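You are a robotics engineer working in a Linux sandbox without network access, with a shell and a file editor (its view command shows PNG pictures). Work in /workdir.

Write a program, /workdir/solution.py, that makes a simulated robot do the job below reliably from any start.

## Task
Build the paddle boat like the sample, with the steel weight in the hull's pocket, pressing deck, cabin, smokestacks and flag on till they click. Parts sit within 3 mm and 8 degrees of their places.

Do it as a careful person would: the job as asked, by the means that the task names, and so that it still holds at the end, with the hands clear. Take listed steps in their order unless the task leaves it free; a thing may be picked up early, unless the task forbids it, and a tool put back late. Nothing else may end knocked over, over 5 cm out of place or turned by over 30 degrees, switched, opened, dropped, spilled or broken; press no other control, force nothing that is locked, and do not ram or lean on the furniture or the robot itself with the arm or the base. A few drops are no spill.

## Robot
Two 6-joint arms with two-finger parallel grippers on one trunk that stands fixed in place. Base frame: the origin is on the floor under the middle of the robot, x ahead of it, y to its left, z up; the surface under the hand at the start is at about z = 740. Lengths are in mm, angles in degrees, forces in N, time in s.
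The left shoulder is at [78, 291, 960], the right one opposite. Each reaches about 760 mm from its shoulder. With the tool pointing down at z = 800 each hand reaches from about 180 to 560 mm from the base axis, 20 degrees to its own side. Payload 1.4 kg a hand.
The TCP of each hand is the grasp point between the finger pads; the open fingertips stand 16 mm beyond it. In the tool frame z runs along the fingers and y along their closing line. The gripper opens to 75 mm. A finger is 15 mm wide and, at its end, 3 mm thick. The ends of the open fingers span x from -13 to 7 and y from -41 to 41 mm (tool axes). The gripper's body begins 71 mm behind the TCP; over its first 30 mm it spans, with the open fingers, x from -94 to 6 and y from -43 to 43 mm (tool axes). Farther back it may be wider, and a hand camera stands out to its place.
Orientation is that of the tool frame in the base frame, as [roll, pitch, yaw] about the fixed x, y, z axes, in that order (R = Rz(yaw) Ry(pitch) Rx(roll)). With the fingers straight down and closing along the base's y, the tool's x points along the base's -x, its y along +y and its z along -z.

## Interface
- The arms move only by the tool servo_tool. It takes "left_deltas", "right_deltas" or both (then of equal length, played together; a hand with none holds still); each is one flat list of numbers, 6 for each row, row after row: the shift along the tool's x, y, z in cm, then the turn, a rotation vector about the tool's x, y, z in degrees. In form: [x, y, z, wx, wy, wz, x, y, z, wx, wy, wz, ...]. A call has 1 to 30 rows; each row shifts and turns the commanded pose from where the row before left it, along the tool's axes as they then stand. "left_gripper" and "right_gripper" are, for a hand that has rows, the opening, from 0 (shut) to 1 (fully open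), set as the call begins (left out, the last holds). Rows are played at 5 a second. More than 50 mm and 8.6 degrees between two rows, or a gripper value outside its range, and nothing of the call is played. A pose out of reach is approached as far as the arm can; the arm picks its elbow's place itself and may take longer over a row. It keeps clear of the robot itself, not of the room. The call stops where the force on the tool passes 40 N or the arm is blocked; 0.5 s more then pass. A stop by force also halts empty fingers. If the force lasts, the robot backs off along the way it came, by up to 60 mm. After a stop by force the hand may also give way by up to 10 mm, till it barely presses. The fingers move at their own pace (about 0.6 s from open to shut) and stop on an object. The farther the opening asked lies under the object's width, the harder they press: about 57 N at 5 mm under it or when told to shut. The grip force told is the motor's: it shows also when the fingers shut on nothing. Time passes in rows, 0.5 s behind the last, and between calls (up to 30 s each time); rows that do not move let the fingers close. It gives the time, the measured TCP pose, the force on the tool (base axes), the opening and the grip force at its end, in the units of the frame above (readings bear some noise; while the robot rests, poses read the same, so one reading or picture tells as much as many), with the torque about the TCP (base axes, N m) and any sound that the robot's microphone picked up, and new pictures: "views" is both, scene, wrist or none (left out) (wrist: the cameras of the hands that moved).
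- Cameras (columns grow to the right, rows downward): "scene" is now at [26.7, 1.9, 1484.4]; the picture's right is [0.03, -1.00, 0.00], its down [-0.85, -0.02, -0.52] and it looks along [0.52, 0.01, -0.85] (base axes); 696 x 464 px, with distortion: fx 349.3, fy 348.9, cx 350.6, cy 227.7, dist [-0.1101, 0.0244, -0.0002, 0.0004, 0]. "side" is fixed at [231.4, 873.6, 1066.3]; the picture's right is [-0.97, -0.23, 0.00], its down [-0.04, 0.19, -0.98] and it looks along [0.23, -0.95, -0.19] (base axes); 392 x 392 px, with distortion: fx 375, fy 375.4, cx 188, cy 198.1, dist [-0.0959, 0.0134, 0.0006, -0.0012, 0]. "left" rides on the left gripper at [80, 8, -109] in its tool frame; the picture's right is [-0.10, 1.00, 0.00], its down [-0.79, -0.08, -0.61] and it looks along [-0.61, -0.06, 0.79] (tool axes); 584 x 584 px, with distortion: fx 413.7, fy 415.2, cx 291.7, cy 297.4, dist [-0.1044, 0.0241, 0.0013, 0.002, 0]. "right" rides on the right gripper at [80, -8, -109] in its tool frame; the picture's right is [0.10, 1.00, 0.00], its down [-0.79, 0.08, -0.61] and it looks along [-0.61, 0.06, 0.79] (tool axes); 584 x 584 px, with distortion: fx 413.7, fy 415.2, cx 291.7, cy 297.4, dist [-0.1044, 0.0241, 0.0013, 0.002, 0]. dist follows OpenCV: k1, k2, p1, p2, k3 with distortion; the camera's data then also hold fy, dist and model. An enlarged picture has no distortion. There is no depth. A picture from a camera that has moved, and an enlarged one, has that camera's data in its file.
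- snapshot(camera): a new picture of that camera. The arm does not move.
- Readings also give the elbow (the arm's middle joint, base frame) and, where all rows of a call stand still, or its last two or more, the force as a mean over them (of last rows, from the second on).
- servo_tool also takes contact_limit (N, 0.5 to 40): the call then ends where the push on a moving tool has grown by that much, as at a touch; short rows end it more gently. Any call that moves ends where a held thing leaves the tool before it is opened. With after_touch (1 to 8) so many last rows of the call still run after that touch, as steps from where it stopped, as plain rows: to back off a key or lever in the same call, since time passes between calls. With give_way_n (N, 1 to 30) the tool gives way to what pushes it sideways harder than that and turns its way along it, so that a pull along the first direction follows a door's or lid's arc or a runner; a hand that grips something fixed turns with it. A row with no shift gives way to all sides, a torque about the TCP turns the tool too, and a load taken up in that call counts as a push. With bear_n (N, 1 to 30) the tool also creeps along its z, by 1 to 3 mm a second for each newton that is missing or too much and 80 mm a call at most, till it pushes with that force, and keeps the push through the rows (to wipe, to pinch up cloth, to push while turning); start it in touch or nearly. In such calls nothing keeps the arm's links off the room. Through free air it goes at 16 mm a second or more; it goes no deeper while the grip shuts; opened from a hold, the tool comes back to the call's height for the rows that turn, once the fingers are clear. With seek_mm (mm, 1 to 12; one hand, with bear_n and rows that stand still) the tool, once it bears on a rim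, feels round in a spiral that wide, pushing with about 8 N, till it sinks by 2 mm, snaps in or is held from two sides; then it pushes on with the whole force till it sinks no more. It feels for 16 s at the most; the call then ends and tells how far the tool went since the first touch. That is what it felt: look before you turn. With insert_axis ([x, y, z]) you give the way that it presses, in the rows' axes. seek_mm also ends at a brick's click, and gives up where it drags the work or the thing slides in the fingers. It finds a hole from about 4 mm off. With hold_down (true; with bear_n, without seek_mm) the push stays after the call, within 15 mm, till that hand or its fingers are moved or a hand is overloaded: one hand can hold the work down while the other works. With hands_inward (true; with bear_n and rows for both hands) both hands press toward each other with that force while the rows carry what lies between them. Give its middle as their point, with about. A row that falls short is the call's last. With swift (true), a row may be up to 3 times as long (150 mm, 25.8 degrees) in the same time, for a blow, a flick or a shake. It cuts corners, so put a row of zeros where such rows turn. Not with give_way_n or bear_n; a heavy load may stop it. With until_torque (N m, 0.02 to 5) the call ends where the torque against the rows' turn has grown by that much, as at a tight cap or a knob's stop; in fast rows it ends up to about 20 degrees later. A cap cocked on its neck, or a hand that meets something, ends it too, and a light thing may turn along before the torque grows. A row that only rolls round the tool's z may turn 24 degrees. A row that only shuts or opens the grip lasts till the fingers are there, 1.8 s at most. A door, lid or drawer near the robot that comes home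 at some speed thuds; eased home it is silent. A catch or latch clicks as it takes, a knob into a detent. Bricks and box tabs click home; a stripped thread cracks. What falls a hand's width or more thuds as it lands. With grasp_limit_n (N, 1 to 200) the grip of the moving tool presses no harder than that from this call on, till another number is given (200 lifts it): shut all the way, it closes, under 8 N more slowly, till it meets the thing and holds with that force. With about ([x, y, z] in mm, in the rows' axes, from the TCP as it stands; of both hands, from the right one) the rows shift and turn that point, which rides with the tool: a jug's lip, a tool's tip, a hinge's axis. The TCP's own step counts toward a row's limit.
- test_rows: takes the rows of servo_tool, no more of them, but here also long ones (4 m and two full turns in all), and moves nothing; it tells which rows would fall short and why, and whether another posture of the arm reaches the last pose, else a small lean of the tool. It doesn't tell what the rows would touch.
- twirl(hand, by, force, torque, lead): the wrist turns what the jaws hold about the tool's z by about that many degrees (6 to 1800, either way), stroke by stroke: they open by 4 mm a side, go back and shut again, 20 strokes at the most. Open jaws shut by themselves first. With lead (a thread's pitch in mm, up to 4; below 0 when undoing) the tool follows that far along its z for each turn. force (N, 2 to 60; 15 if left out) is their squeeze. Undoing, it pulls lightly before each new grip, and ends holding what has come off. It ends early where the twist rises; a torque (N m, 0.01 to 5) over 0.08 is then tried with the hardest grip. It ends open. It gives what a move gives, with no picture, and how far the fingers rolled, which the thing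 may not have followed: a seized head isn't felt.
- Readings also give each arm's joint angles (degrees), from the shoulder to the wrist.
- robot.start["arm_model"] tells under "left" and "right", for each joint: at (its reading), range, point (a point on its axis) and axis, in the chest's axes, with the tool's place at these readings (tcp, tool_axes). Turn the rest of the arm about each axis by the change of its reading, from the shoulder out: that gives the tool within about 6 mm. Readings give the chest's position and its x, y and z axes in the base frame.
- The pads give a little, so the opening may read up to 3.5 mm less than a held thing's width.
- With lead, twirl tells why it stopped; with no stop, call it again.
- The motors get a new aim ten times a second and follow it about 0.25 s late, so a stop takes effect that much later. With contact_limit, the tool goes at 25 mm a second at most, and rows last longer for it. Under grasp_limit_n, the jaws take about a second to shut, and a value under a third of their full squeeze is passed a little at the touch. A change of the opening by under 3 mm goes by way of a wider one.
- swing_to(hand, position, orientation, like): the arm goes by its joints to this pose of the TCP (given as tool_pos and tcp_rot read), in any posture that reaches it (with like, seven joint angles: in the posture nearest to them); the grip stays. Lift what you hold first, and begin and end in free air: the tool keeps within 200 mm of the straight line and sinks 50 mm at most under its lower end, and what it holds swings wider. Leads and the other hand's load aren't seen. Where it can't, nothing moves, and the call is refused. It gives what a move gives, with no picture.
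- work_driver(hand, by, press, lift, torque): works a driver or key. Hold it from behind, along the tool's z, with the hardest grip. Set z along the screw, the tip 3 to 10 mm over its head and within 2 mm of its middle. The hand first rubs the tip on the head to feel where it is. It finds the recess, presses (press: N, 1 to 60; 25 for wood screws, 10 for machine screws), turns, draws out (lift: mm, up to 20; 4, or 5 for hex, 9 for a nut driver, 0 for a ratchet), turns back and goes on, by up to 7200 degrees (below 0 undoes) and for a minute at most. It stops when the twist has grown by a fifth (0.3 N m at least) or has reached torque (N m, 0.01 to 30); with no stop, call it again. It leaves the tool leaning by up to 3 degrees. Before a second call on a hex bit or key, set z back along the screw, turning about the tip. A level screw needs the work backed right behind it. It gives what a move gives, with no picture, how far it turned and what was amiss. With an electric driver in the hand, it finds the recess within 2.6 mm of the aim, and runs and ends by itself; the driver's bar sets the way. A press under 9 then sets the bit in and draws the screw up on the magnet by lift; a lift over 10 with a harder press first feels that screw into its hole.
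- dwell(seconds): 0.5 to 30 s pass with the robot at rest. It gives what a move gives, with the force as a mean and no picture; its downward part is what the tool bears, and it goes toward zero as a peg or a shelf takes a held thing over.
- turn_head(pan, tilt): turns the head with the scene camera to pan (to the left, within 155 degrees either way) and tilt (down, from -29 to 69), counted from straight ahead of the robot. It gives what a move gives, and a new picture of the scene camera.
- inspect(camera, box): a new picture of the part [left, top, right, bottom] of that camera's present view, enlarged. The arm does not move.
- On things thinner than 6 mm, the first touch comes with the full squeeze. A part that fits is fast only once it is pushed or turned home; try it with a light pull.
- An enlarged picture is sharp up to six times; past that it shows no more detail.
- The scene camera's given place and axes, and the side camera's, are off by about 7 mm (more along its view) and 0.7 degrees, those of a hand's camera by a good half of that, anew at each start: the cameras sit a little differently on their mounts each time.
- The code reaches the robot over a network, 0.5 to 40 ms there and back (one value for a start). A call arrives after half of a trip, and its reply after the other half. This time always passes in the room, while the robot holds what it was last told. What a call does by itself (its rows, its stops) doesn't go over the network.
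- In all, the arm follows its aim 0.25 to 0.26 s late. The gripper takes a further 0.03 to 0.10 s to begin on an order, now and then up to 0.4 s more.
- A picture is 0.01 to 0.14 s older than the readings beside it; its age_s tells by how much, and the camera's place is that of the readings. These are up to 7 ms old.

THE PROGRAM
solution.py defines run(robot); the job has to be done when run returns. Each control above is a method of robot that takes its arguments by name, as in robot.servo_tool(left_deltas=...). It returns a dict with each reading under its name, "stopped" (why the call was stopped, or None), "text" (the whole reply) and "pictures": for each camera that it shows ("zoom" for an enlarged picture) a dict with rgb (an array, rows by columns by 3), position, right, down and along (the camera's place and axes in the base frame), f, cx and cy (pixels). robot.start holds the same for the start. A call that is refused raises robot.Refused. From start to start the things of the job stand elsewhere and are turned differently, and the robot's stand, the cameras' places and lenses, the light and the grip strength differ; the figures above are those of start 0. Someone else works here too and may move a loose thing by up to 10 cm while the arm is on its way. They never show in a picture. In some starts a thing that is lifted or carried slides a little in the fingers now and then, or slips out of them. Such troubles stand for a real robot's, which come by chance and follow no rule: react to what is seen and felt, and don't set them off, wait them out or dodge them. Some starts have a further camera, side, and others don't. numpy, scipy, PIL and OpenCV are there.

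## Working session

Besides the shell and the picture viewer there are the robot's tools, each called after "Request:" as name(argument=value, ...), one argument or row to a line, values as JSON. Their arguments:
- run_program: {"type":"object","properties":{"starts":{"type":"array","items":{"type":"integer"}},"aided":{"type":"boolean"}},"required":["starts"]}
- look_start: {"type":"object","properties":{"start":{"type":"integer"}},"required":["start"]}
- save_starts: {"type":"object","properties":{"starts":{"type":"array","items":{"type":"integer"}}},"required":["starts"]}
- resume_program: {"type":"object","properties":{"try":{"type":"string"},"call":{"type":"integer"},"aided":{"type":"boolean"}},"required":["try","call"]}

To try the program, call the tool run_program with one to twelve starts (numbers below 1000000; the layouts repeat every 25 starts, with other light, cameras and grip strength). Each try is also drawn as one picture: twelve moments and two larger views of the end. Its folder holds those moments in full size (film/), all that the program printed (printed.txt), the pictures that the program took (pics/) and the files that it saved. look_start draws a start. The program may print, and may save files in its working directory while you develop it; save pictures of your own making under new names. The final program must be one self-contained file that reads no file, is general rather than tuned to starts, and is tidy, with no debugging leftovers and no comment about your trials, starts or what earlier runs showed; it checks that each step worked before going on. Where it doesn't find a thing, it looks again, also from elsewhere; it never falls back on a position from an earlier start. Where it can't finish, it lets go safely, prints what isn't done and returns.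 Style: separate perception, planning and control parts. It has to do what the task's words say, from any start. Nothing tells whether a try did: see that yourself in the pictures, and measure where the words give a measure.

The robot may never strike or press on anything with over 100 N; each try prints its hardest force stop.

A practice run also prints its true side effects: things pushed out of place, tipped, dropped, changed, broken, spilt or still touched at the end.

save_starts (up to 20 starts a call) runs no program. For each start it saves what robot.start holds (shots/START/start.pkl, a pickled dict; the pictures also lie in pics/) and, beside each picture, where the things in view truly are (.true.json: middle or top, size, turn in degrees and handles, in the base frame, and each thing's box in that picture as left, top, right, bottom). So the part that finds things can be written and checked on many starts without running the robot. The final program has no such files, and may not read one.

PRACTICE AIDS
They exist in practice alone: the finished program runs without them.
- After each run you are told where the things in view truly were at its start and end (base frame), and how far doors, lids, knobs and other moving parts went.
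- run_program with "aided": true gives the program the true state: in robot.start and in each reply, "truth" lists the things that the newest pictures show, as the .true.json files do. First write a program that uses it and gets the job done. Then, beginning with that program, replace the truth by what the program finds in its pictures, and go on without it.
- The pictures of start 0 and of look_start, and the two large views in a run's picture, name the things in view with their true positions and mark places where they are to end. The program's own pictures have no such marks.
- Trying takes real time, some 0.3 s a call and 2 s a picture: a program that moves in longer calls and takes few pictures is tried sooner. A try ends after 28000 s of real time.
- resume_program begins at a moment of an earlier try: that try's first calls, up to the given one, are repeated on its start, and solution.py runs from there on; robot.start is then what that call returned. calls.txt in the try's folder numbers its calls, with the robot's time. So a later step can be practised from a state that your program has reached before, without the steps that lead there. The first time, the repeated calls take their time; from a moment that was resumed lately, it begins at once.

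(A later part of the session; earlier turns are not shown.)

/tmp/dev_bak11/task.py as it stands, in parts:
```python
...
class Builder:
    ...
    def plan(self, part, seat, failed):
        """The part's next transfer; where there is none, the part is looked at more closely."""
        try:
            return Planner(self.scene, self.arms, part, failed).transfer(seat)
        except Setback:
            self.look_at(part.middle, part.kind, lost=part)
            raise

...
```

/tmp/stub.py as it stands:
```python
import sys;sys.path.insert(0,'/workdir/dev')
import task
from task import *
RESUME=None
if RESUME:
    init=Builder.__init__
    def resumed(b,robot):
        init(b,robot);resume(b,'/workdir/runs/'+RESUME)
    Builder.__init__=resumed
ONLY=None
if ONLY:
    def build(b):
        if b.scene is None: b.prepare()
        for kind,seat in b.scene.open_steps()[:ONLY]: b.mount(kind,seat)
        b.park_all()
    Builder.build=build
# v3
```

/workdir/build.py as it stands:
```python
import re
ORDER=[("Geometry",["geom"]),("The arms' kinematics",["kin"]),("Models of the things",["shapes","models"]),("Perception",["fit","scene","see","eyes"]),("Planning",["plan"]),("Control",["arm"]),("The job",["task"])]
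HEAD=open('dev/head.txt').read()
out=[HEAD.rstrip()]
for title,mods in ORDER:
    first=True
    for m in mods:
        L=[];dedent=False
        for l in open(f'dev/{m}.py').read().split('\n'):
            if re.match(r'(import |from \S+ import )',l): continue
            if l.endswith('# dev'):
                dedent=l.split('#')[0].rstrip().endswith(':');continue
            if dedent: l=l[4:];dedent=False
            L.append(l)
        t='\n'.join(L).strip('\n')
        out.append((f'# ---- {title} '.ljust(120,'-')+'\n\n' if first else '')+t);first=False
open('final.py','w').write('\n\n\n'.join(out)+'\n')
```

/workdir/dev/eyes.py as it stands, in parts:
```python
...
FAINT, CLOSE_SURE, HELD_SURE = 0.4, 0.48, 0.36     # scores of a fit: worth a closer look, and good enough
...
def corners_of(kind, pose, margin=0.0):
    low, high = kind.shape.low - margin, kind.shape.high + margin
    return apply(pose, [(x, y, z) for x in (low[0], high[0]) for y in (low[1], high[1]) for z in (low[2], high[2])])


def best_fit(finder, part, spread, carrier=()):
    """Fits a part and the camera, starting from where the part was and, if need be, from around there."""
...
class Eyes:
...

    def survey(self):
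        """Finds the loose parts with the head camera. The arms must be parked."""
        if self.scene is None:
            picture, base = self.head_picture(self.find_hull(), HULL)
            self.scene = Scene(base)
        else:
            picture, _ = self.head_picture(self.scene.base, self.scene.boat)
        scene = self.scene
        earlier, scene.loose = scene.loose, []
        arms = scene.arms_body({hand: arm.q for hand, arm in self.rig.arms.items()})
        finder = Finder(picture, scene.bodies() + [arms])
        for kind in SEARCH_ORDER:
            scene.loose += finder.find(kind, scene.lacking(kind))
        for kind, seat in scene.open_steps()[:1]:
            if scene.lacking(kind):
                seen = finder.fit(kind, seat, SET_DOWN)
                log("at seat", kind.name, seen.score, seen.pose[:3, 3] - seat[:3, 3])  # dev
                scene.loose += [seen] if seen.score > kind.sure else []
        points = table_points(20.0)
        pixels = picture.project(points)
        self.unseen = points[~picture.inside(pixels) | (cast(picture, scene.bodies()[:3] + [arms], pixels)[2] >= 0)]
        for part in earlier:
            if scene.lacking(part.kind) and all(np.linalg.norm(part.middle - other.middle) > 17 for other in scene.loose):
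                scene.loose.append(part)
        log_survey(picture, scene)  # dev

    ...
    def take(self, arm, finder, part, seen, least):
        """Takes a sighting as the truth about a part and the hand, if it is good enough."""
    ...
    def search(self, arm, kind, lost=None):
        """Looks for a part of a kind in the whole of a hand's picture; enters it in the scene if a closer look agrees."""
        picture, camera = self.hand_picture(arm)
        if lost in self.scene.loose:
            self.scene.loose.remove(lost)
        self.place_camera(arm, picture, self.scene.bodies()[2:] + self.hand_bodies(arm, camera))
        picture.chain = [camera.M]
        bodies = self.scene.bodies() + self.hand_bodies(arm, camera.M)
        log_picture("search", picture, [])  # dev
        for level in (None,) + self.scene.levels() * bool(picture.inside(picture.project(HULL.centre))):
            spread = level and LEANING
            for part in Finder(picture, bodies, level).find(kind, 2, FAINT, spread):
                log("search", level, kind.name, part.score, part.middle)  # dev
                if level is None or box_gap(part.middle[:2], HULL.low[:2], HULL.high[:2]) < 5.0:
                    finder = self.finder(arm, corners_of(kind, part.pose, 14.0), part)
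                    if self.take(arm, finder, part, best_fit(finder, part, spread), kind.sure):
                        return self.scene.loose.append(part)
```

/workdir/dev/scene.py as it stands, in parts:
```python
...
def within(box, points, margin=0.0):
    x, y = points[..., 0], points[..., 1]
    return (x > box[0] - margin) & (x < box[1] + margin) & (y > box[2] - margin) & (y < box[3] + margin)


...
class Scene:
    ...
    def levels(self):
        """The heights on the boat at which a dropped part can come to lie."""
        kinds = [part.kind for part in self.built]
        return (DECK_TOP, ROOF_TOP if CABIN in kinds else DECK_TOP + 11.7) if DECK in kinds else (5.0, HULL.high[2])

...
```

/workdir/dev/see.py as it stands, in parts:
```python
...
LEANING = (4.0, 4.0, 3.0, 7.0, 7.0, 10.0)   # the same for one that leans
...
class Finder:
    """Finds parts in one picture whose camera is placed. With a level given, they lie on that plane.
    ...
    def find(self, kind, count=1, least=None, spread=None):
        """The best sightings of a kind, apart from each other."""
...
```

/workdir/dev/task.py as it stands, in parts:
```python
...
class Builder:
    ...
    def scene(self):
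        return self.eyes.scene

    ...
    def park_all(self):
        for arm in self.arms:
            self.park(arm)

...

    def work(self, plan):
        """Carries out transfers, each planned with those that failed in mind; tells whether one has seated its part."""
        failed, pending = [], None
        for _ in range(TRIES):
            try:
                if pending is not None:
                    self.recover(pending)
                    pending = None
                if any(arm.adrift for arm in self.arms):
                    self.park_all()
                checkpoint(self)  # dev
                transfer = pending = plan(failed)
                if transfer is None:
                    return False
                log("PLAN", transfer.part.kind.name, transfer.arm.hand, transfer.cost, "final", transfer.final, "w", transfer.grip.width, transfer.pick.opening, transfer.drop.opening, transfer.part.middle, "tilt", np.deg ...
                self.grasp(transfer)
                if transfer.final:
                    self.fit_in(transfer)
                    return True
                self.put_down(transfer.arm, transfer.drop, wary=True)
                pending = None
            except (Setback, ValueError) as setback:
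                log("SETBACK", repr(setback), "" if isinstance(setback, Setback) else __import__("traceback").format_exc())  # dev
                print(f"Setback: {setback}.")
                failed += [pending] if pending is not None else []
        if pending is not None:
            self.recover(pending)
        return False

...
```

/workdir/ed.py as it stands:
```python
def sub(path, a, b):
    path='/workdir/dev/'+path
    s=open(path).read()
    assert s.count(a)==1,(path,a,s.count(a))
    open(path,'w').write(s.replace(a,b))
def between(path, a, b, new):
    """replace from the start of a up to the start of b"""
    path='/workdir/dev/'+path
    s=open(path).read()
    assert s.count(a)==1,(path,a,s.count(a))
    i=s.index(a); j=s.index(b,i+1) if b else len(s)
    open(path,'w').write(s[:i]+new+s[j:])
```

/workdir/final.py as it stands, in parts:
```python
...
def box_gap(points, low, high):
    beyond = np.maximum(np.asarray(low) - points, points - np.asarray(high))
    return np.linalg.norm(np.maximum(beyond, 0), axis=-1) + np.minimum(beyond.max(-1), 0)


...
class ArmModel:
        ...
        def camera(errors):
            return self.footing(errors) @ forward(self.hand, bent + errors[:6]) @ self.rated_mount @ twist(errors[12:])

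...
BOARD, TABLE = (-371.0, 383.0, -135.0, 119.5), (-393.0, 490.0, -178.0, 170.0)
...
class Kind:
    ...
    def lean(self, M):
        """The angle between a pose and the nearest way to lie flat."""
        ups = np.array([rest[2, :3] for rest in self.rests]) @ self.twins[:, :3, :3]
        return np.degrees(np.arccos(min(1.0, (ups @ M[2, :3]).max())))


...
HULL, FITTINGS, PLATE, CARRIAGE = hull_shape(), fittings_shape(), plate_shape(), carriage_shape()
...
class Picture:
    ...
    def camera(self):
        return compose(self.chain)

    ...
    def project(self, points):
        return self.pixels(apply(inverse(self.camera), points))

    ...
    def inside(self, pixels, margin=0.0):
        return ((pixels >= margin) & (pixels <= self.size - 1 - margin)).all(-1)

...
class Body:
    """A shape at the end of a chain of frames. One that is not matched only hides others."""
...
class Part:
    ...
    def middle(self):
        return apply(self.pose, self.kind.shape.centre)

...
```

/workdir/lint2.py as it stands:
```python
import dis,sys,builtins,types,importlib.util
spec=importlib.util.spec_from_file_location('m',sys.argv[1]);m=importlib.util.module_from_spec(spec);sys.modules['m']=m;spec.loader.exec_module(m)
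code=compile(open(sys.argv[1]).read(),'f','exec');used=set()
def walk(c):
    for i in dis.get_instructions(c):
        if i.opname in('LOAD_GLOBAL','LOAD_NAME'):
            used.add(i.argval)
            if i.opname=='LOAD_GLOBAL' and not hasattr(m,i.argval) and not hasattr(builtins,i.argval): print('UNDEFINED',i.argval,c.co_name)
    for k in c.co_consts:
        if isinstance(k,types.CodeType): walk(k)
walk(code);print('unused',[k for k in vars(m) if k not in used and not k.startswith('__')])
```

View /workdir/v/a.png

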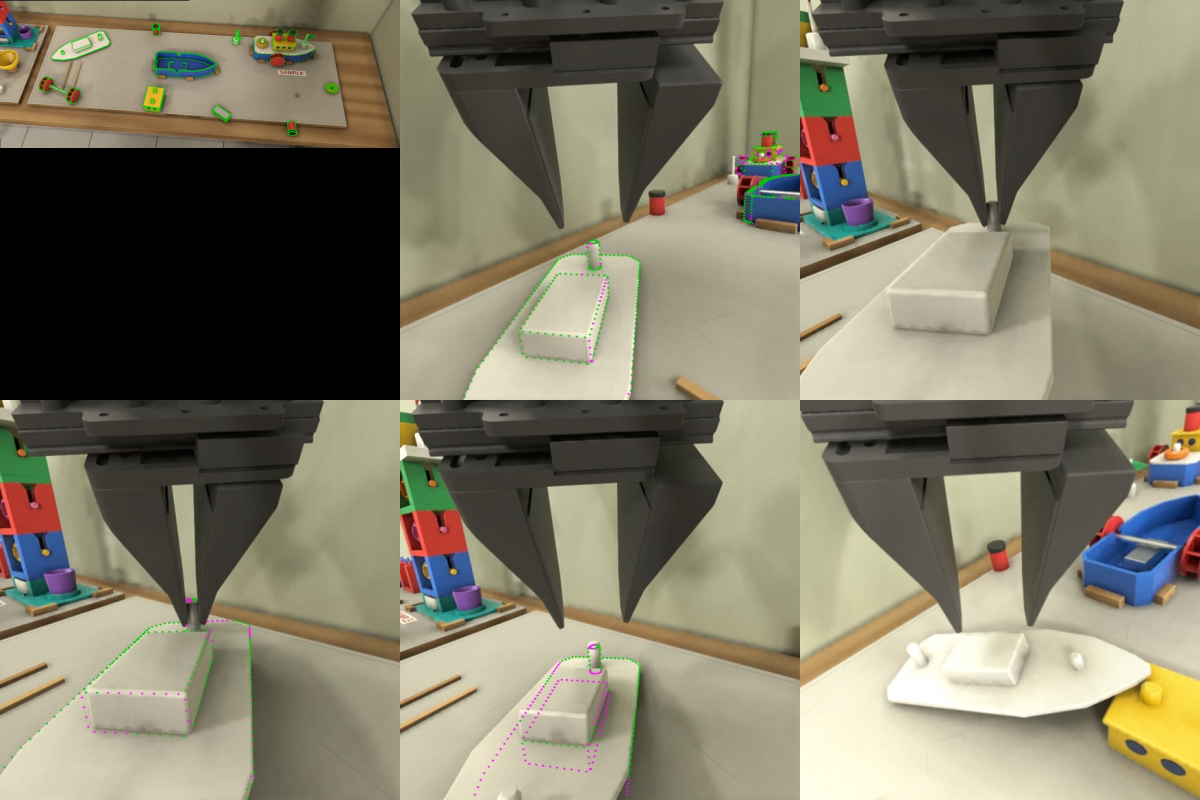

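```bash
cd /workdir; sed -n 1,30p dev/eyes.py; sed -n 95,264p dev/see.py; sed -n 1,53p dev/scene.py | grep -v "^$"
```

```text
from see import *
from arm import *

SEARCH_ORDER = (CABIN, AXLE, STACK, RING, FLAG, DECK, WEIGHT)
HEAD_TILT = 57.0
FAINT, CLOSE_SURE, HELD_SURE = 0.4, 0.48, 0.36     # scores of a fit: worth a closer look, and good enough
HIDDEN = 0.6                                # the hidden share of a part from which on it can't be fitted
AXLE_NEARER = 0.7                           # how much nearer than it is the axle looks to the head
HELD = (3.0, 0.7, 3.0, 2.0, 8.0, 2.0)       # how a part may lie between the pads, in the tool's axes
UNMOVED = (0.3, 0.3, 0.3, 0.5, 1.0, 0.5)    # how it may lie if it has not slid since the last look
SEATED = (1.0, 2.0, 0.4, 1.0, 2.0, 1.5)     # how it may lie in a loose fit
SET_DOWN = (2.0, 2.0, 1.2, 4.0, 4.0, 6.0)   # how a part may lie just after it was let go


def table_points(step):
    x, y = np.meshgrid(np.arange(TABLE[0], TABLE[1] - 20, step), np.arange(TABLE[2], TABLE[3] + 1, step))
    return np.c_[x.ravel(), y.ravel(), np.zeros(x.size)]


def corners_of(kind, pose, margin=0.0):
    low, high = kind.shape.low - margin, kind.shape.high + margin
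    return apply(pose, [(x, y, z) for x in (low[0], high[0]) for y in (low[1], high[1]) for z in (low[2], high[2])])


def best_fit(finder, part, spread, carrier=()):
    """Fits a part and the camera, starting from where the part was and, if need be, from around there."""
    kind, camera = part.kind, finder.picture.chain[0]
    starts = [(part.pose, np.zeros(6))]
    if carrier:
        starts += [(part.pose, (0, 0, 0, 0, angle, 0)) for angle in (-15, 15)]

        def shown(M):
            depth, met, _ = cast(picture, [Body(kind.shape, [M])], pixels)
            return (met == colour) & (depth < behind)

        for k, M in enumerate(poses):
            due = shown(M)
            if centre is not None and kind.shape.radius < 40 and due.any():
                height = apply(M, kind.spot[1])[2]
                poses[k] = shift(*(on_level(picture, centre, height) - on_level(picture, pixels[due].mean(0), height))) @ M
                due = shown(poses[k])
            counted = (other != colour) | due
            shares.append((due & seen).sum() / (((due | seen) & counted).sum() + 1.0))
        return np.array(shares)

    def placed(self, kind, turned, point, pixel):
        """The resting poses of a turned part that put one of its points behind a pixel."""
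        height = apply(turned, point)[2] - apply(turned, kind.shape.vertices)[:, 2].min()

        def behind_pixel(M, z):
            return shift(*(on_level(self.picture, pixel, z) - apply(M, point))) @ M

        start = behind_pixel(turned, height + (self.level or 0.0) - 3.0 * (self.level is None))
        return [behind_pixel(M, apply(M, point)[2]) for M in resting(kind.shape, start, self.level)]

    def colour_guesses(self, kind):
        colour, point = kind.spot
        picture = self.picture
        alike = [body for body in self.known if any(solid[2] == colour for solid in body.shape.solids)]
        free = self.mask(colour) & ~outlines(picture, alike, 3, colour if self.level else None)
        free = cv2.morphologyEx(free.astype(np.uint8), cv2.MORPH_CLOSE, np.ones((5, 5), np.uint8))
        _, _, stats, centres = cv2.connectedComponentsWithStats(free)
        guesses = []
        for area, centre in sorted(zip(stats[1:, 4], centres[1:]), key=lambda blob: -blob[0])[:10]:
            where = on_level(picture, centre, point[2] + (self.level or 0.0))
            size = area / scale_at(picture, where) ** 2
            if not kind.areas[0] < size < kind.areas[1] or (self.level is None and not within(TABLE, where, 10.0)):
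                continue
            poses, odds = [], []
            for rest in kind.rests:
                for yaw in kind.headings(rest):
                    found = self.placed(kind, turn(2, yaw) @ rest, point, centre)
                    poses, odds = poses + found, odds + [0.05 * (rest is UPRIGHT)] * len(found)
            rating = self.overlap(kind, poses, centre)
            guesses += [poses[k] for k in np.argsort(-rating - odds)[:kind.tries] if rating[k] > 0.2]
        return guesses

    def edge_guesses(self, kind, cell=1.25):
        """Slides the outline of the part's top face over the edges in a view from straight above."""
        picture = self.picture
        area = on_level(picture, rectangle(0, picture.size[0], 0, picture.size[1]), 0.0)[:, :2]
        low = np.maximum(area.min(0), [TABLE[0], TABLE[2]]) - 15
        high = np.minimum(area.max(0), [TABLE[1], TABLE[3]]) + 15
        if (high - low).min() < 30:
            return []
        x, y = np.meshgrid(*[np.arange(a, b, cell) for a, b in zip(low, high)])
        points = np.stack([x, y, np.full_like(x, 6.0 + (self.level or 0.0))], -1)
        pixels = picture.project(points)
        blur = max(0.3, 0.4 * cell * scale_at(picture, points.mean((0, 1))))
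        maps = pixels.astype(np.float32)
        top = cv2.remap(cv2.GaussianBlur(picture.image, (0, 0), blur), maps[..., 0], maps[..., 1], cv2.INTER_LINEAR)
        taken = outlines(picture, self.known[1:] if self.level else self.known, 2)
        free = cv2.remap((~taken).astype(np.float32), maps[..., 0], maps[..., 1], cv2.INTER_NEAREST)
        free *= picture.inside(pixels, 4) * (top.max(2) > 25)
        shades = np.log(top + 20)
        shades = np.dstack([shades.mean(2), shades[..., 0] - shades[..., 2]])
        gx, gy = (cv2.Sobel(shades, cv2.CV_32F, *order) / 8 for order in ((1, 0), (0, 1)))
        gx, gy = (np.take_along_axis(g, np.hypot(gx, gy).argmax(2)[..., None], 2)[..., 0] for g in (gx, gy))
        steep = np.hypot(gx, gy)
        strength, facing = free * steep ** 2 / (steep ** 2 + 0.025 ** 2), np.arctan2(gy, gx)
        fields = [cv2.GaussianBlur(cv2.dilate(strength * np.cos(facing - k * np.pi / 12) ** 8, np.ones((2, 2), np.uint8)),
                                   (0, 0), 0.8) for k in range(12)]
        pale = likeness(top, kind.shape.solids[0][2]) * free
        pad = int(kind.shape.radius / cell) + 2
        fields, pale = [np.pad(f, pad) for f in fields], np.pad(pale, pad)

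        def mean_at(layers, offsets):
            steps = np.round(offsets / cell).astype(int) + pad
            return sum(f[j:j + x.shape[0], i:i + x.shape[1]] for f, (i, j) in zip(layers, steps)) / len(steps)

        guesses = []
        for rest, face, point in kind.faces:
            rim = Shape(np.ptp(face[:, 0]) / 12)
            rim.rim(face, 0, WHITE)
            rim.slab(face, 0, 1, WHITE)
            rim.done()
            best, best_yaw = np.zeros_like(x), np.zeros_like(x)
            for yaw in range(0, 360 // kind.folds, 2 + 2 * kind.folds):
                R = turn(2, yaw)[:2, :2]
                normals = rim.normal_b[:, :2] @ R.T
                bins = np.round(np.arctan2(normals[:, 1], normals[:, 0]) * 12 / np.pi).astype(int) % 12
                offsets = rim.points[:, :2] @ R.T
                rating = mean_at([fields[k] for k in bins], offsets) * mean_at([pale] * 8, 0.6 * offsets[::len(offsets) // 8][:8]) ** 2
                best_yaw[rating > best] = yaw
                best = np.maximum(best, rating)
            peaks = np.argwhere((best == cv2.dilate(best, np.ones((5, 5), np.uint8))) & (best > max(0.2, 0.5 * best.max())))
            for j, i in sorted(peaks, key=lambda peak: -best[tuple(peak)])[:kind.tries]:
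                for flip in range(0, 360, 180 * kind.folds):
                    guesses += self.placed(kind, turn(2, best_yaw[j, i] + flip) @ rest, point, pixels[j, i])
        return guesses

    def fit(self, kind, guess, spread=None, carrier=(), aside=(0,) * 6):
        """Refines a guess on the picture's edges and rates it from 0 to 1.

        Without a spread the part is taken to be at rest. A carried part's pose and spread are in its carrier's frame."""
        middle = apply(guess, kind.shape.centre)
        leaning = spread is None and kind.lean(guess) > 2.5
        spread = np.array(spread or (LEANING if leaning else LYING))
        pose = Pose(shift(*middle), spread)
        pose.M = pose.M @ twist(aside)
        body = Body(kind.shape, [*carrier, pose, shift(*-middle) @ guess])
        where = apply(body.place, kind.shape.centre)
        scale = scale_at(self.picture, where)
        reaches = np.geomspace(max(4.0, 1.5 * max(spread[0], 1.0) * scale), max(3.0, 0.8 * scale), 3)
        near = [b for b in self.known
                if b.matched or b.shape.radius + 150 > np.linalg.norm(apply(b.place, b.shape.centre) - where)]
        self.matches = align([self.picture], [body] + near, reaches, limit=250)
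        if not self.matches or self.matches[0].body is not body:
            return Part(kind, guess, 0.0)
        score = self.matches[0].support(max(1.5, kind.blur * scale)) * min(1.0, 2.5 * self.matches[0].exposed)
        if kind.spot:
            score = max(0.5 * (score + self.overlap(kind, [body.place])[0]), score * ramp(scale, 1.5, 2.5))
        strain = untwist(inverse(pose.prior) @ pose.M)[2:5] / spread[2:5]
        return Part(kind, compose(body.chain[-2:]), score - 0.004 * max(0.0, strain @ strain - 4.0) - 0.02 * leaning)

    def find(self, kind, count=1, least=None, spread=None):
        """The best sightings of a kind, apart from each other."""
        guesses = [] if count < 1 else self.colour_guesses(kind) if kind.spot else self.edge_guesses(kind)
        found = []
        for part in sorted((self.fit(kind, guess, spread) for guess in guesses), key=lambda part: -part.score):
            apart = all(np.linalg.norm(part.middle - other.middle) > 17 for other in found)
            if part.score > (least or kind.sure) and len(found) < count and apart:
                found.append(part)
        self.known += [part.body() for part in found]
        return found


def place_head(data, base, boat):
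    """Fits the head camera to the two boats. Returns its picture, the robot's base in the hull's frame and the fit's worth."""
    picture = Picture(data, white=whiteness(data["rgb"]))
    hull = Pose(np.eye(4), [20.0, 20.0, 2.0, 0.2, 0.2, 5.0])
    picture.chain = [hull, base, Pose(picture.reported, [7.0, 7.0, 10.0, 0.7, 0.7, 0.7])]
    bodies = [Body(shape, [UPRIGHT]) for shape in (boat, SAMPLE_BOAT)]
    scale = scale_at(picture, np.zeros(3))
    align([picture], bodies[:1], [12 * scale, 5 * scale, 2 * scale])
    matches = align([picture], bodies, [8 * scale, 4 * scale, 2 * scale])
    base, picture.chain = compose(picture.chain[:2]), [picture.camera]
    return picture, base, matches[0].support(2.0) if matches else 0.0


def recentre(picture, camera, landmarks, hand, stride=4, reach=28):
    """Turns a badly placed camera till the landmarks' colours fall on those in its picture."""
    pixels = np.stack(np.meshgrid(*[np.arange(0, n, stride) for n in picture.size]), -1)
    due = cast(picture, landmarks, pixels.reshape(-1, 2))[1].reshape(pixels.shape[:2])
    in_view = ~outlines(picture, hand)[::stride, ::stride]
    agreement = sum(cv2.matchTemplate(np.pad((likeness(picture.image[::stride, ::stride], colour) - 0.3) * in_view, reach)
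                                      .astype(np.float32), (due == colour).astype(np.float32), cv2.TM_CCORR)
                    for colour in (BLUE, RED, YELLOW))
    if (due == BLUE).any():
        middle = pixels[due == BLUE].mean(0)
        slide = (np.array(cv2.minMaxLoc(agreement)[3]) - reach) * stride
        axis = np.cross(picture.rays(middle + slide), picture.rays(middle))
        camera.M = camera.M @ frame(rotvec(axis))


def lens_pixels(lens, local):
    """Where points in a camera's frame fall in its plain, distorted picture."""
    flat = local[:, :2] / np.maximum(local[:, 2:], 1.0)
    square = np.minimum((flat ** 2).sum(1, keepdims=True), 2.0)
    return flat * (1 + lens["dist"][0] * square + lens["dist"][1] * square ** 2) * lens["f"] + [lens["cx"], lens["cy"]]
from fit import *
from models import *
from kin import *
def within(box, points, margin=0.0):
    x, y = points[..., 0], points[..., 1]
    return (x > box[0] - margin) & (x < box[1] + margin) & (y > box[2] - margin) & (y < box[3] + margin)
def ground(points, margin=0.0):
    """Height of the board or the table under each point."""
    return np.where(within(BOARD, points, margin), 0.0, TABLE_TOP)
def off_board(point):
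    """The direction that leads off the board at the edge nearest to a point."""
    x, y, _ = point
    return np.array([(-1, 0, 0), (1, 0, 0), (0, -1, 0), (0, 1, 0)])[np.argmax([BOARD[0] - x, x - BOARD[1], BOARD[2] - y, y - BOARD[3]])]
def nearest_twin(kind, pose, seat):
    return min((seat @ twin for twin in kind.twins), key=lambda twin: gap(pose, twin)[1])
def seat_error(kind, pose, seat):
    """How a part lies off its seat: sideways and upward in mm, and the angle."""
    def off_axis(axis):
        return np.degrees(np.arccos(min(1.0, abs(pose[:3, axis] @ seat[:3, axis]))))
    angle = gap(pose, nearest_twin(kind, pose, seat))[1] if kind.axis is None else off_axis(kind.axis)
    if kind is WEIGHT:
        angle = max(off_axis(0), angle / 2)     # its roll is seen only half as well
    return np.linalg.norm(pose[:2, 3] - seat[:2, 3]), pose[2, 3] - seat[2, 3], angle
def unspun(kind, pose, like):
    """A part's pose; if the part is round, turned about its axis to lie like another."""
    return pose if kind.axis is None else pose @ turn(kind.axis, untwist(inverse(pose) @ like)[3 + kind.axis])
def along_sight(pose, eye, rise):
    """The shift along the line of sight that makes a pose rise by that much."""
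    ray = pose[:3, 3] - eye
    return ray * rise / ray[2]
def laid(pose, rest):
    """A pose brought to the height and the level of a rest."""
    miss = offset(rest, pose)
    return frame(turn(2, miss[5])[:3, :3] @ rest[:3, :3], rest[:3, 3] + [*miss[:2], 0])
```

```bash
cd /workdir; sed -n 1,22p dev/plan.py; sed -n 50,73p dev/plan.py; sed -n 111,147p dev/plan.py;  sed -n 196,440p dev/plan.py
```

```text
from scene import *
from arm import *
from itertools import product

STANDOFF = 45.0         # how far behind its grasp a hand stops to look
HOVER = 20.0            # how far over the start of its fit a part is brought
MARGINS = (32.0, 22.0, 12.0, 8.0)   # the room to keep on a way, in the order of choice
PRESS_FORCE = 20.0
PARKED = np.array([0.0, -20.0, 80.0, 80.0, 90.0, 0.0])
WALLS = np.array([498.0, 170.0])
NEXT_KIT = (((-800, -140, -20), (-400, 170, 70)), ((-560, 25, 0), (-408, 110, 255)))
# What the robot keeps its hands out of, in the base frame.
TRUNK, MAST = ((-400, -442, 0), (169, 442, 867)), ((-80, -70, 860), (75, 70, 1560))
SHOULDER_RADIUS, SHOULDER_TOP = 64.0, 1018.0
GRIPPER_BOXES = (((-97, -48, -150), (11, 48, -60)), ((0, -16, -160), (95, 16, -118)))
CAMERA_BALL = (np.array([89.0, 0.0, -121.0]), 26.0)
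HAND_MARKS = np.array([(*CAMERA_BALL[0], CAMERA_BALL[1]), (-93, 0, -60, 0), (-25, 0, -8, 0), (0, 0, 15.8, 0)])
REGRASP_COST = 2.0
LEAST_ROOM = 1.2        # around a hand that grips; the hand's model is generous, so in need a little less than none will do
NEED_ROOM = -2.5


def tilt_of(tools):
    """How far tools lean about their closing lines: positive with the camera's side down."""
    return np.degrees(np.arctan2(-tools[..., 2, 0], -tools[..., 2, 2]))


@lru_cache(maxsize=None)
def landings(kind, rest_index):
    """How a part is held, relative to a rest, when it is let go there, and how far it then leans; by grip and twin.

    Where the hand would have to lie too flat, the part leans in its stead and falls into the rest."""
    rest, shape = kind.rests[rest_index], kind.shape
    floor = apply(rest, shape.vertices)[:, 2].min()
    poses, leans = [], []
    for grip in grips(kind):
        for twin in kind.twins:
            tool, held = rest @ twin @ grip.pose, rest @ twin
            lean = np.clip(tilt_of(tool) - np.clip(tilt_of(tool), -20.0, 35.0), -kind.lean_limit, kind.lean_limit)
            if lean:
                held = frame(rotvec(np.radians(lean) * tool[:3, 1])) @ held
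                held[2, 3] = floor - (shape.vertices @ held[2, :3]).min()
            poses.append(inverse(rest) @ held)
            leans.append(abs(lean))
    return np.reshape(poses, (-1, len(kind.twins), 4, 4)), np.reshape(leans, (-1, len(kind.twins)))

class Space:
    """Tells how much room an arm has among the things of a scene."""

    def __init__(self, scene, arms, without=None):
        self.scene, self.base = scene, scene.base
        cloud = np.vstack([scene.boat.skin, SAMPLE_SKIN, FITTINGS.skin])
        self.cloud = np.vstack([cloud[cloud[:, 2] > 2.5]]
                               + [apply(part.pose, part.kind.shape.skin) for part in scene.loose if part is not without])
        self.other_arm = {hand: arm_balls(other, PARKED) for hand, other in zip(HANDS, HANDS[::-1])}

    def around(self, points, radii):
        """Room from the walls and the next kit."""
        return (np.min([(WALLS - points[:, :2]).min(1)] + [box_gap(points, *box) for box in NEXT_KIT], axis=0) - radii).min()

    def room(self, arm, q, tool, opening, part=None, carried=None):
        """The least gap of the arm at these joints; also from a further part, and that of a carried one."""
        points, radii = gripper_balls(round(opening))
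        near = self.cloud[np.abs(self.cloud[:, 0] - tool[0, 3]) < 190]
        if part is not None:
            near = np.vstack([near, apply(part.pose, part.kind.shape.skin)])
        near = apply(inverse(tool), near)
        least = gripper_gap(near[(np.abs(near[:, 1]) < 80) & (near[:, 2] < 35)], opening)
        if carried is not None:
            shape = carried.kind.shape
            least = min(least, box_gap(apply(inverse(carried.pose), near), shape.low, shape.high).min(initial=99.0))
            corners = apply(carried.pose, box_points(shape.low, shape.high))
            points, radii = np.vstack([points, corners]), np.r_[radii, np.zeros(len(corners))]
        least = min(least, body_gap(apply(forward(arm.hand, q), points)))
        points = apply(tool, points)
        least = min(least, (points[:, 2] - radii - ground(points, 2.0 + radii)).min(), self.around(points, radii) - 2.0)
        balls, sizes = (a[2:] for a in arm_balls(arm.hand, q))
        others, other_sizes = self.other_arm[arm.hand]
        apart = np.linalg.norm(balls[:, None] - others, axis=2) - sizes[:, None] - other_sizes
        least = min(least, apart.min() - 30.0, (box_gap(balls, *MAST) - sizes).min())
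        balls = apply(self.base, balls)
        return min(least, self.around(balls, sizes), (balls[:, 2] - sizes).min() - 40.0)

def hand_costs(arm, tools, rise, fine):
    """How awkward it is to hold each tool pose, the standoff behind it and a pose above it; infinite where it can't be.

    For fine work, a stretched arm counts for more."""
    marks = tools[..., None, :3, 3] + np.einsum("...ij,kj->...ki", tools[..., :3, :3], HAND_MARKS[:, :3])
    room = np.minimum(marks[..., 2] - ground(marks), WALLS[1] - marks[..., 1]) - HAND_MARKS[:, 3]
    free = (room.min(-1) > 0) & (tools[..., 2, 2] < -0.5)
    costs, tools = np.full(free.shape, np.inf), tools[free]
    q = np.array([arm.model.rough_joints(M) for M in (tools, tools @ shift(z=-STANDOFF), shift(z=rise) @ tools)])
    margin, elbow = joint_margin(q).min(0), q[..., 2].min(0)
    cost = (0.6 * ramp(margin, 14.0, 2.0) + 1.2 * ramp(elbow, 65.0, 25.0) + fine * 3.0 * ramp(elbow, 52.0, 28.0) ** 2
            + (q[0, :, 5] / 170.0) ** 2 + ((q[0, :, 4] - 90.0) / 60.0) ** 2
            + (np.degrees(np.arccos(-np.maximum(tools[:, 2, 2], -1))) / 60.0) ** 2)
    costs[free] = np.where(margin > 2.0, cost, np.inf)
    return costs


@dataclass(eq=False)
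class Site:
    """Where a transfer can begin or end."""
    pose: np.ndarray        # of the part at rest
    held: np.ndarray        # its poses in the hand there, by grip and variant, relative to that
    costs: np.ndarray       # of these
    seated: bool = False


@dataclass(eq=False)
class Stop:
    """One end of a transfer."""
    cost: float
    pose: np.ndarray = None     # of the part in the hand, turned so that the grip applies
    opening: float = 0.0        # that has room there
    rest: np.ndarray = None     # the part's pose without the hand


@dataclass(eq=False)
class Transfer:
    cost: float
    part: Part
    arm: "Arm"
    grip: Grip
    pick: Stop
    drop: Stop
    final: bool


def in_order(costs, limit):
    """The indices of the costs under a limit, the least first."""
    return sorted(np.argwhere(costs < limit).tolist(), key=lambda index: costs[tuple(index)])


class Planner:
    """Chooses the hand and the grip for one part, with stops on the board between grips where one won't do."""

    def __init__(self, scene, arms, part, failed=(), least_room=LEAST_ROOM):
        self.scene, self.arms, self.part, self.kind, self.least_room = scene, arms, part, part.kind, least_room
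        self.space = Space(scene, arms, without=part)
        self.grips = grips(self.kind)
        self.grip_poses = np.array([grip.pose for grip in self.grips])
        self.grip_costs = np.array([[grip.cost for grip in self.grips]] * len(arms))
        for transfer in failed:
            alike = np.einsum("gij,ij->g", self.grip_poses[:, :3, :3], transfer.grip.pose[:3, :3]) > 2.9
            self.grip_costs[arms.index(transfer.arm), alike] += 0.4
        self.failed, self.stops = failed, {}

    def lying(self, pose):
        skews = np.array(self.kind.skews)
        held = both(self.kind.twins, [turn(2, skew) for skew in skews])
        return Site(pose, held[None], np.tile(np.abs(skews) / 6.0, len(self.kind.twins))[None])

    def landing(self, pose, rest_index):
        held, leans = landings(self.kind, rest_index)
        failures = sum(gap(pose, transfer.drop.rest)[0] < 40.0 for transfer in self.failed)
        return Site(pose, held, leans / 20.0 + 0.6 * failures)

    def seat(self, pose):
        tilts = tilt_of(self.grip_poses)
        usable = np.array([grip.firm for grip in self.grips]) | started(self.part, pose)
        costs = np.where(usable, (tilts / 32.0) ** 2 + 0.02 * np.maximum(0, -tilts), np.inf)
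        return Site(pose, self.kind.twins[None], costs[:, None], seated=True)

    def rough_costs(self, site, wanted=True):
        """By arm, grip and variant, without a look at the things around; only for the arms' grips that are wanted."""
        size = (len(self.grips), site.held.shape[1])
        costs = np.full((len(self.arms), *size), np.inf)
        for arm, own, rows in zip(self.arms, costs, np.broadcast_to(wanted, costs.shape[:2])):
            tools = site.pose @ np.broadcast_to(site.held, (*size, 4, 4))[rows] @ self.grip_poses[rows, None]
            own[rows] = hand_costs(arm, tools, HOVER + (self.kind.lead if site.seated else HOVER), site.seated)
        return costs + site.costs

    def stop(self, site, hand, row, costs):
        """The best variant for an arm's grip at a site, with the room around the hand taken into account."""
        if (site, hand, row) not in self.stops:
            best = Stop(np.inf)
            for k in np.argsort(costs)[:14]:
                if costs[k] < best.cost:
                    pose = site.pose @ site.held[row % len(site.held), k]
                    rest = site.pose @ self.kind.twins[k * len(self.kind.twins) // len(costs)]
                    cost, opening = self.rate(self.arms[hand], self.grips[row], pose, rest, site.seated)
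                    best = min(best, Stop(cost + costs[k], pose, opening, rest), key=lambda stop: stop.cost)
            self.stops[site, hand, row] = best
        return self.stops[site, hand, row]

    def rate(self, arm, grip, pose, rest, seated):
        """The cost of the narrowness around a grip, and the best opening to come or leave with."""
        tool, part = pose @ grip.pose, Part(self.kind, rest)
        q = arm.model.rough_joints(tool)
        best = (np.inf, 0.0)
        if seated and self.kind.clicks and not can_press(arm, q):
            return best
        shut = min(self.space.room(arm, q, M, grip.width) for M in (tool, shift(z=12.0) @ tool))
        for spare in (24.0, 16.0, 10.0, 7.0) if shut > self.least_room else ():
            opening = min(75.0, grip.width + spare)
            cost = ramp(opening - grip.width, 20.0, 6.0) * (0.55 if seated else 1.35)
            if cost >= best[0]:
                break
            rooms = [shut]
            for back in (0.0, 8.0, 20.0, STANDOFF):
                if min(rooms) > self.least_room:
                    away = tool @ shift(z=-back)
                    rooms.append(self.space.room(arm, arm.model.rough_joints(away), away, opening, part))
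            if min(rooms) > self.least_room:
                cost += 1.7 * max(0.0, 2.4 - min(rooms)) + 1.5 * ramp(min(rooms[2:]), 5.0, 2.0) + ramp(rooms[-1], 14.0, 2.0)
                best = min(best, (cost, opening))
        if best[0] == np.inf:
            return best
        eye = tool @ shift(z=0.0 if seated else -STANDOFF) @ arm.model.mount[:, 3]
        lifted = shift(z=2 * HOVER) @ tool
        overhead = self.space.room(arm, arm.model.rough_joints(lifted), lifted, grip.width)
        return best[0] + 2.0 * self.scene.hidden(part, eye[:3]) + 4.0 * ramp(overhead - shut, -0.5, -4.0), best[1]

    def true_costs(self, site):
        """By arm and grip."""
        costs = self.rough_costs(site)
        return np.array([[self.stop(site, hand, row, own).cost for row, own in enumerate(rows)] for hand, rows in enumerate(costs)])

    def between(self, start, end, limit=np.inf):
        """The cheapest single transfer from one site to another, if one costs less than the limit."""
        picks, drops = self.rough_costs(start), self.rough_costs(end)
        least, best = self.grip_costs + picks.min(2) + drops.min(2), None
        for hand, row in in_order(least, limit):
            if least[hand, row] >= limit:
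                break
            pick = self.stop(start, hand, row, picks[hand, row])
            if self.grip_costs[hand, row] + pick.cost + drops[hand, row].min() < limit:
                drop = self.stop(end, hand, row, drops[hand, row])
                if self.grip_costs[hand, row] + pick.cost + drop.cost < limit:
                    limit = self.grip_costs[hand, row] + pick.cost + drop.cost
                    best = Transfer(limit, self.part, self.arms[hand], self.grips[row], pick, drop, end.seated)
        return best

    def open_sites(self, rest_indices):
        """Where the part can be set down, on open stretches of the board."""
        shape, sites = self.kind.shape, []
        for x in np.arange(-240.0, 230.0, 52.0):
            for y in (-95.0, -55.0, 0.0, 45.0):
                near = self.space.cloud[np.linalg.norm(self.space.cloud[:, :2] - [x, y], axis=1) < shape.radius + 30] * [1, 1, 0]
                for index in rest_indices:
                    lying = apply(self.kind.rests[index], shape.vertices - shape.centre)
                    low, high = lying.min(0), lying.max(0)
                    for yaw in self.kind.headings(self.kind.rests[index])[::2]:
                        place = shift(x, y, -low[2]) @ turn(2, yaw)
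                        if (within(BOARD, apply(place, lying), -8.0).all()
                                and box_gap(apply(inverse(place), near), low, high).min(initial=99.0) > 22):
                            sites.append(self.landing(place @ self.kind.rests[index] @ shift(*-shape.centre), index))
        return sites

    def transfer(self, seat):
        """The next transfer of the part on its way to a seat, if there is a way."""
        start, end = self.lying(self.part.pose), self.seat(seat)
        best = self.between(start, end)
        limit = np.inf if best is None else best.cost - REGRASP_COST
        if limit < 1.5 or best is not None and started(self.part, seat):
            return best
        stations = self.stations(end)
        return self.through(start, *stations, limit)[0] or best or self.fetch(start, *stations)

    def clearance(self):
        """A transfer to open board, if the growing boat would leave hardly a grip for the part where it lies."""
        scene, seat = self.scene.when_due(self.kind)
        later, start = Planner(scene, self.arms, self.part, self.failed), self.lying(self.part.pose)
        if later.few_best(start) < self.few_best(start) + REGRASP_COST + 1.0:
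            return None
        return self.through(start, *later.stations(later.seat(seat)))[0]

    def few_best(self, site):
        """The mean cost of the five best grips at a site."""
        costs, best = self.rough_costs(site), [20.0] * 5
        least = self.grip_costs + costs.min(2)
        for hand, row in in_order(least, best[-1]):
            if least[hand, row] < best[-1]:
                best = sorted(best + [self.grip_costs[hand, row] + self.stop(site, hand, row, costs[hand, row]).cost])[:5]
        return np.mean(best)

    def stations(self, end):
        """Sites to stand the part on, the least cost of going on from each to an end, and a function for the true cost."""
        sites = self.open_sites([0])
        stood = [self.lying(site.pose) for site in sites]
        ways = np.array([sum(np.linalg.norm((site.pose - pose)[:2, 3]) for pose in (self.part.pose, end.pose)) for site in sites]) / 1500.0

        def going_on(k, limit):
            last = self.between(stood[k], end, limit - ways[k])
            return last.cost + ways[k] if last else np.inf

        return sites, ways + self.least_through(self.grip_costs + self.true_costs(end), stood), going_on

    def least_through(self, costs, sites):
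        """For each site, the least sum of a grip's cost elsewhere and its rough cost there."""
        return np.array([(costs + self.rough_costs(site, costs < np.inf).min(2)).min() for site in sites])

    def through(self, start, sites, rests, going_on, limit=np.inf):
        """The best transfer from a start to one of some sites, if there is one under the limit, and the whole way's cost.

        For going on from each site, rests holds the least cost and going_on works out the true one."""
        best, least = None, rests + self.least_through(self.grip_costs + self.true_costs(start), sites)
        for k in np.argsort(least)[:30]:
            rest = going_on(k, limit) if least[k] < limit else np.inf
            first = rest < limit and self.between(start, sites[k], limit - rest)
            if first:
                best, limit = first, first.cost + rest - 0.3
        return best, limit

    def fetch(self, start, uprights, rests, to_seat):
        """A transfer that only puts the part where a further one can stand it up in the right way."""
        onward = np.full(self.grip_costs.shape, np.inf)
        for k in np.argsort(rests)[:60]:
            onward = np.minimum(onward, self.grip_costs + self.rough_costs(uprights[k]).min(2) + rests[k])
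        sites = self.open_sites(range(len(self.kind.rests)))
        laid_down = [self.lying(site.pose) for site in sites]
        return self.through(start, sites, self.least_through(onward, laid_down),
                            lambda k, limit: self.through(laid_down[k], uprights, rests, to_seat, limit)[1])[0]

    def set_aside(self, transfer):
        """A stop nearby where the part in the hand can be put down again."""
        hand, row = self.arms.index(transfer.arm), self.grips.index(transfer.grip)
        wanted = np.arange(len(self.grips)) == row
        options = [(np.linalg.norm((site.pose - transfer.arm.tool)[:3, 3]) / 300.0, self.rough_costs(site, wanted)[hand, row], site)
                   for site in self.open_sites([0])]
        for _, costs, site in sorted(options, key=lambda option: option[0] + option[1].min())[:20]:
            stop = self.stop(site, hand, row, costs)
            if stop.cost < np.inf:
                return stop
        return transfer.pick
```

```bash
cd /workdir; cat > /tmp/e.py <<'E'
from ed import *
sub('eyes.py','''    def survey(self):
        """Finds the loose parts with the head camera. The arms must be parked."""''','''    def survey(self, kept=()):
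        """Finds the loose parts with the head camera, but for those that are kept as they are. The arms must be parked."""''')
sub('eyes.py','''        earlier, scene.loose = scene.loose, []
''','''        earlier, scene.loose = scene.loose, list(kept)
''')
between('eyes.py','''        for level in (None,) + self.scene.levels()''',None,'''        on_boat = self.scene.levels() * bool(picture.inside(picture.project(HULL.centre)))
        for level in dict.fromkeys((None, *on_boat, LOW_LEVEL)):
            spread = level and LEANING
            for part in Finder(picture, bodies, level).find(kind, 2, FAINT, spread):
                log("search", level, kind.name, part.score, part.middle)  # dev
                usual = level is None or part.aboard
                if usual or level == LOW_LEVEL and within(TABLE, part.middle):
                    finder = self.finder(arm, corners_of(kind, part.pose, 14.0), part)
                    if self.take(arm, finder, part, best_fit(finder, part, spread), kind.sure if usual else kind.plain):
                        return self.scene.loose.append(part)
''')
sub('scene.py','''else (5.0, HULL.high[2])''','''else (LOW_LEVEL, HULL.high[2])''')
sub('task.py','''    def work(self, plan):''','''    def plan_warily(self, plan, failed):
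        """Plans a transfer. Before one that ends on the board, or begins at a part that leans on something there,
        the head looks whether the other parts still lie where they did."""
        transfer = plan(failed)
        if transfer is None or transfer.final and (transfer.part.aboard or transfer.part.kind.lean(transfer.part.pose) < 5.0):
            return transfer
        self.park_all()
        with suppress(Setback):
            self.eyes.survey([transfer.part])
        return plan(failed)

    def work(self, plan):''')
sub('task.py','''transfer = pending = plan(failed)''','''transfer = pending = self.plan_warily(plan, failed)''')
E
PYTHONPATH=. python /tmp/e.py; sed -n 1,6p dev/scene.py; sed -n 62,90p dev/scene.py; sed -n 1,22p dev/see.py; ls runs/064_start369/c*
```

```text
from fit import *
from models import *
from kin import *


def within(box, points, margin=0.0):

class Part:
    def __init__(self, kind, pose, score=0.0):
        self.kind, self.pose, self.score = kind, pose, score
        self.plain = False          # whether a hand's camera has had a plain view of it
        self.felt = np.zeros(3)     # what touch has added to its seen place in the hand

    @property
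    def middle(self):
        return apply(self.pose, self.kind.shape.centre)

    def body(self):
        return Body(self.kind.shape, [self.pose], matched=False)


class Scene:
    """What is known of the bench: the robot's base in the hull's frame, the loose parts and the boat so far."""

    def __init__(self, base):
        self.base, self.loose, self.built = base, [], []
        self.boat = HULL

    def set_built(self, parts):
        self.built = sorted(parts, key=lambda part: [kind for kind, _ in BUILD_ORDER].index(part.kind))
        self.boat = merged([(HULL, UPRIGHT)] + [(part.kind.shape, part.pose, part.kind.clicks) for part in self.built])

    def loosen(self, seated):
        """Makes the boat's part in a seat count as loose again; returns that seat."""
        self.set_built(part for part in self.built if gap(part.pose, seated.pose)[0] > 1.0)
from scene import *

LYING = (4.0, 4.0, 0.8, 1.0, 1.0, 10.0)     # how far a part at rest may lie off a guess
LEANING = (4.0, 4.0, 3.0, 7.0, 7.0, 10.0)   # the same for one that leans


def whiteness(rgb):
    """The colour cast of a picture, from its pale pixels."""
    pixels = rgb[::4, ::4].reshape(-1, 3).astype(float)
    top, low = pixels.max(1), pixels.min(1)
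    saturation = (top - low) / (top + low + 1)
    lit = (low > 70) & (top < 250)
    if lit.sum() < 50:
        return np.ones(3)
    pale = pixels[lit & (saturation <= max(0.14, np.percentile(saturation[lit], 15)))]
    return np.median(pale / pale.mean(1, keepdims=True), axis=0)


def mosaic(tiles):
    """Joins enlarged pictures from one viewpoint into one picture's data."""
    pictures = [Picture(tile) for tile in tiles]
    along = unit(sum(p.reported[:3, 2] for p in pictures))
runs/064_start369/c025.pkl
runs/064_start369/c095.pkl
runs/064_start369/c116.pkl
runs/064_start369/c136.pkl
runs/064_start369/c145.pkl
runs/064_start369/c155.pkl
runs/064_start369/c164.pkl
runs/064_start369/c174.pkl
runs/064_start369/c183.pkl
runs/064_start369/c193.pkl
runs/064_start369/c203.pkl
runs/064_start369/calls.txt
```

```bash
cd /workdir; cat > /tmp/e.py <<'E'
from ed import *
sub('scene.py','''from kin import *

''','''from kin import *

LOW_LEVEL = 5.0     # the height of the lower end of a part that lies in the hull or leans on something

''')
sub('scene.py','''    def body(self):
        return Body(self.kind.shape, [self.pose], matched=False)
''','''    @property
    def aboard(self):
        return box_gap(self.middle[:2], HULL.low[:2], HULL.high[:2]) < 5.0

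    def body(self):
        return Body(self.kind.shape, [self.pose], matched=False)
''')
E
PYTHONPATH=. python /tmp/e.py; python build.py; python lint2.py final.py; sed "s#^RESUME=None#RESUME='064_start369/c136.pkl'#; s#^ONLY=None#ONLY=1#" /tmp/stub.py > solution.py
```

```text
unused ['run']
```

Request:
resume_program(
  try="064_start369",
  call=136,
)

```text
start 369: the program ran to its end; ended at 367 s after 69 calls; force stops 0; side effects: none; picture: runs/065_start369/film.png
truly, at the start (base frame, mm): steel weight middle [448.0, -39.0, 757.0], turned -125.0 degrees; paddle wheel axle middle [473.0, 351.0, 770.0], turned -19.0 degrees; orange life ring middle [540.0, -305.0, 757.0], turned -99.0 degrees; white deck middle [617.0, 341.0, 764.0], turned 123.0 degrees; yellow cabin middle [469.0, 122.0, 768.0], turned 175.0 degrees; red smokestack middle [689.0, 146.0, 765.0], turned 142.0 degrees; red smokestack middle [426.0, -202.0, 749.0], turned -92.0 degrees; green flag middle [666.0, -74.0, 775.0], turned -153.0 degrees; red pennant middle [470.0, 495.0, 782.0], turned -90.0 degrees; red pennant middle [470.0, 558.0, 782.0], turned -90.0 degrees; yellow hopper middle [540.0, 498.0, 773.0], turned -90.0 degrees; purple pail middle [472.0, 632.0, 766.0], turned -90.0 degrees; green sieve middle [532.0, 593.0, 760.0], turned -90.0 degrees; sample boat middle [645.0, -193.0, 793.0], turned -90.0 degrees; white catch pan middle [480.0, 705.0, 760.0], turned -2.0 degrees; sample mill middle [643.0, 539.0, 878.0], turned -90.0 degrees
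truly, at the end (base frame, mm): steel weight middle [574.0, 75.0, 761.0], turned -90.0 degrees; paddle wheel axle middle [574.0, 74.0, 772.0], turned -90.0 degrees; orange life ring middle [540.0, -305.0, 757.0], turned -99.0 degrees; white deck middle [575.0, 56.0, 788.0], turned -90.0 degrees; yellow cabin middle [489.0, 210.0, 768.0], turned -170.0 degrees; red smokestack middle [689.0, 146.0, 765.0], turned 142.0 degrees; red smokestack middle [426.0, -202.0, 749.0], turned -92.0 degrees; green flag middle [666.0, -74.0, 775.0], turned -153.0 degrees
Setback: the deck is not where it was.
Setback: the deck is not where it was.
Setback: the deck is not where it was.
Setback: the deck is not where it was.
Not done: life ring, cabin, smokestack, smokestack, flag.
```

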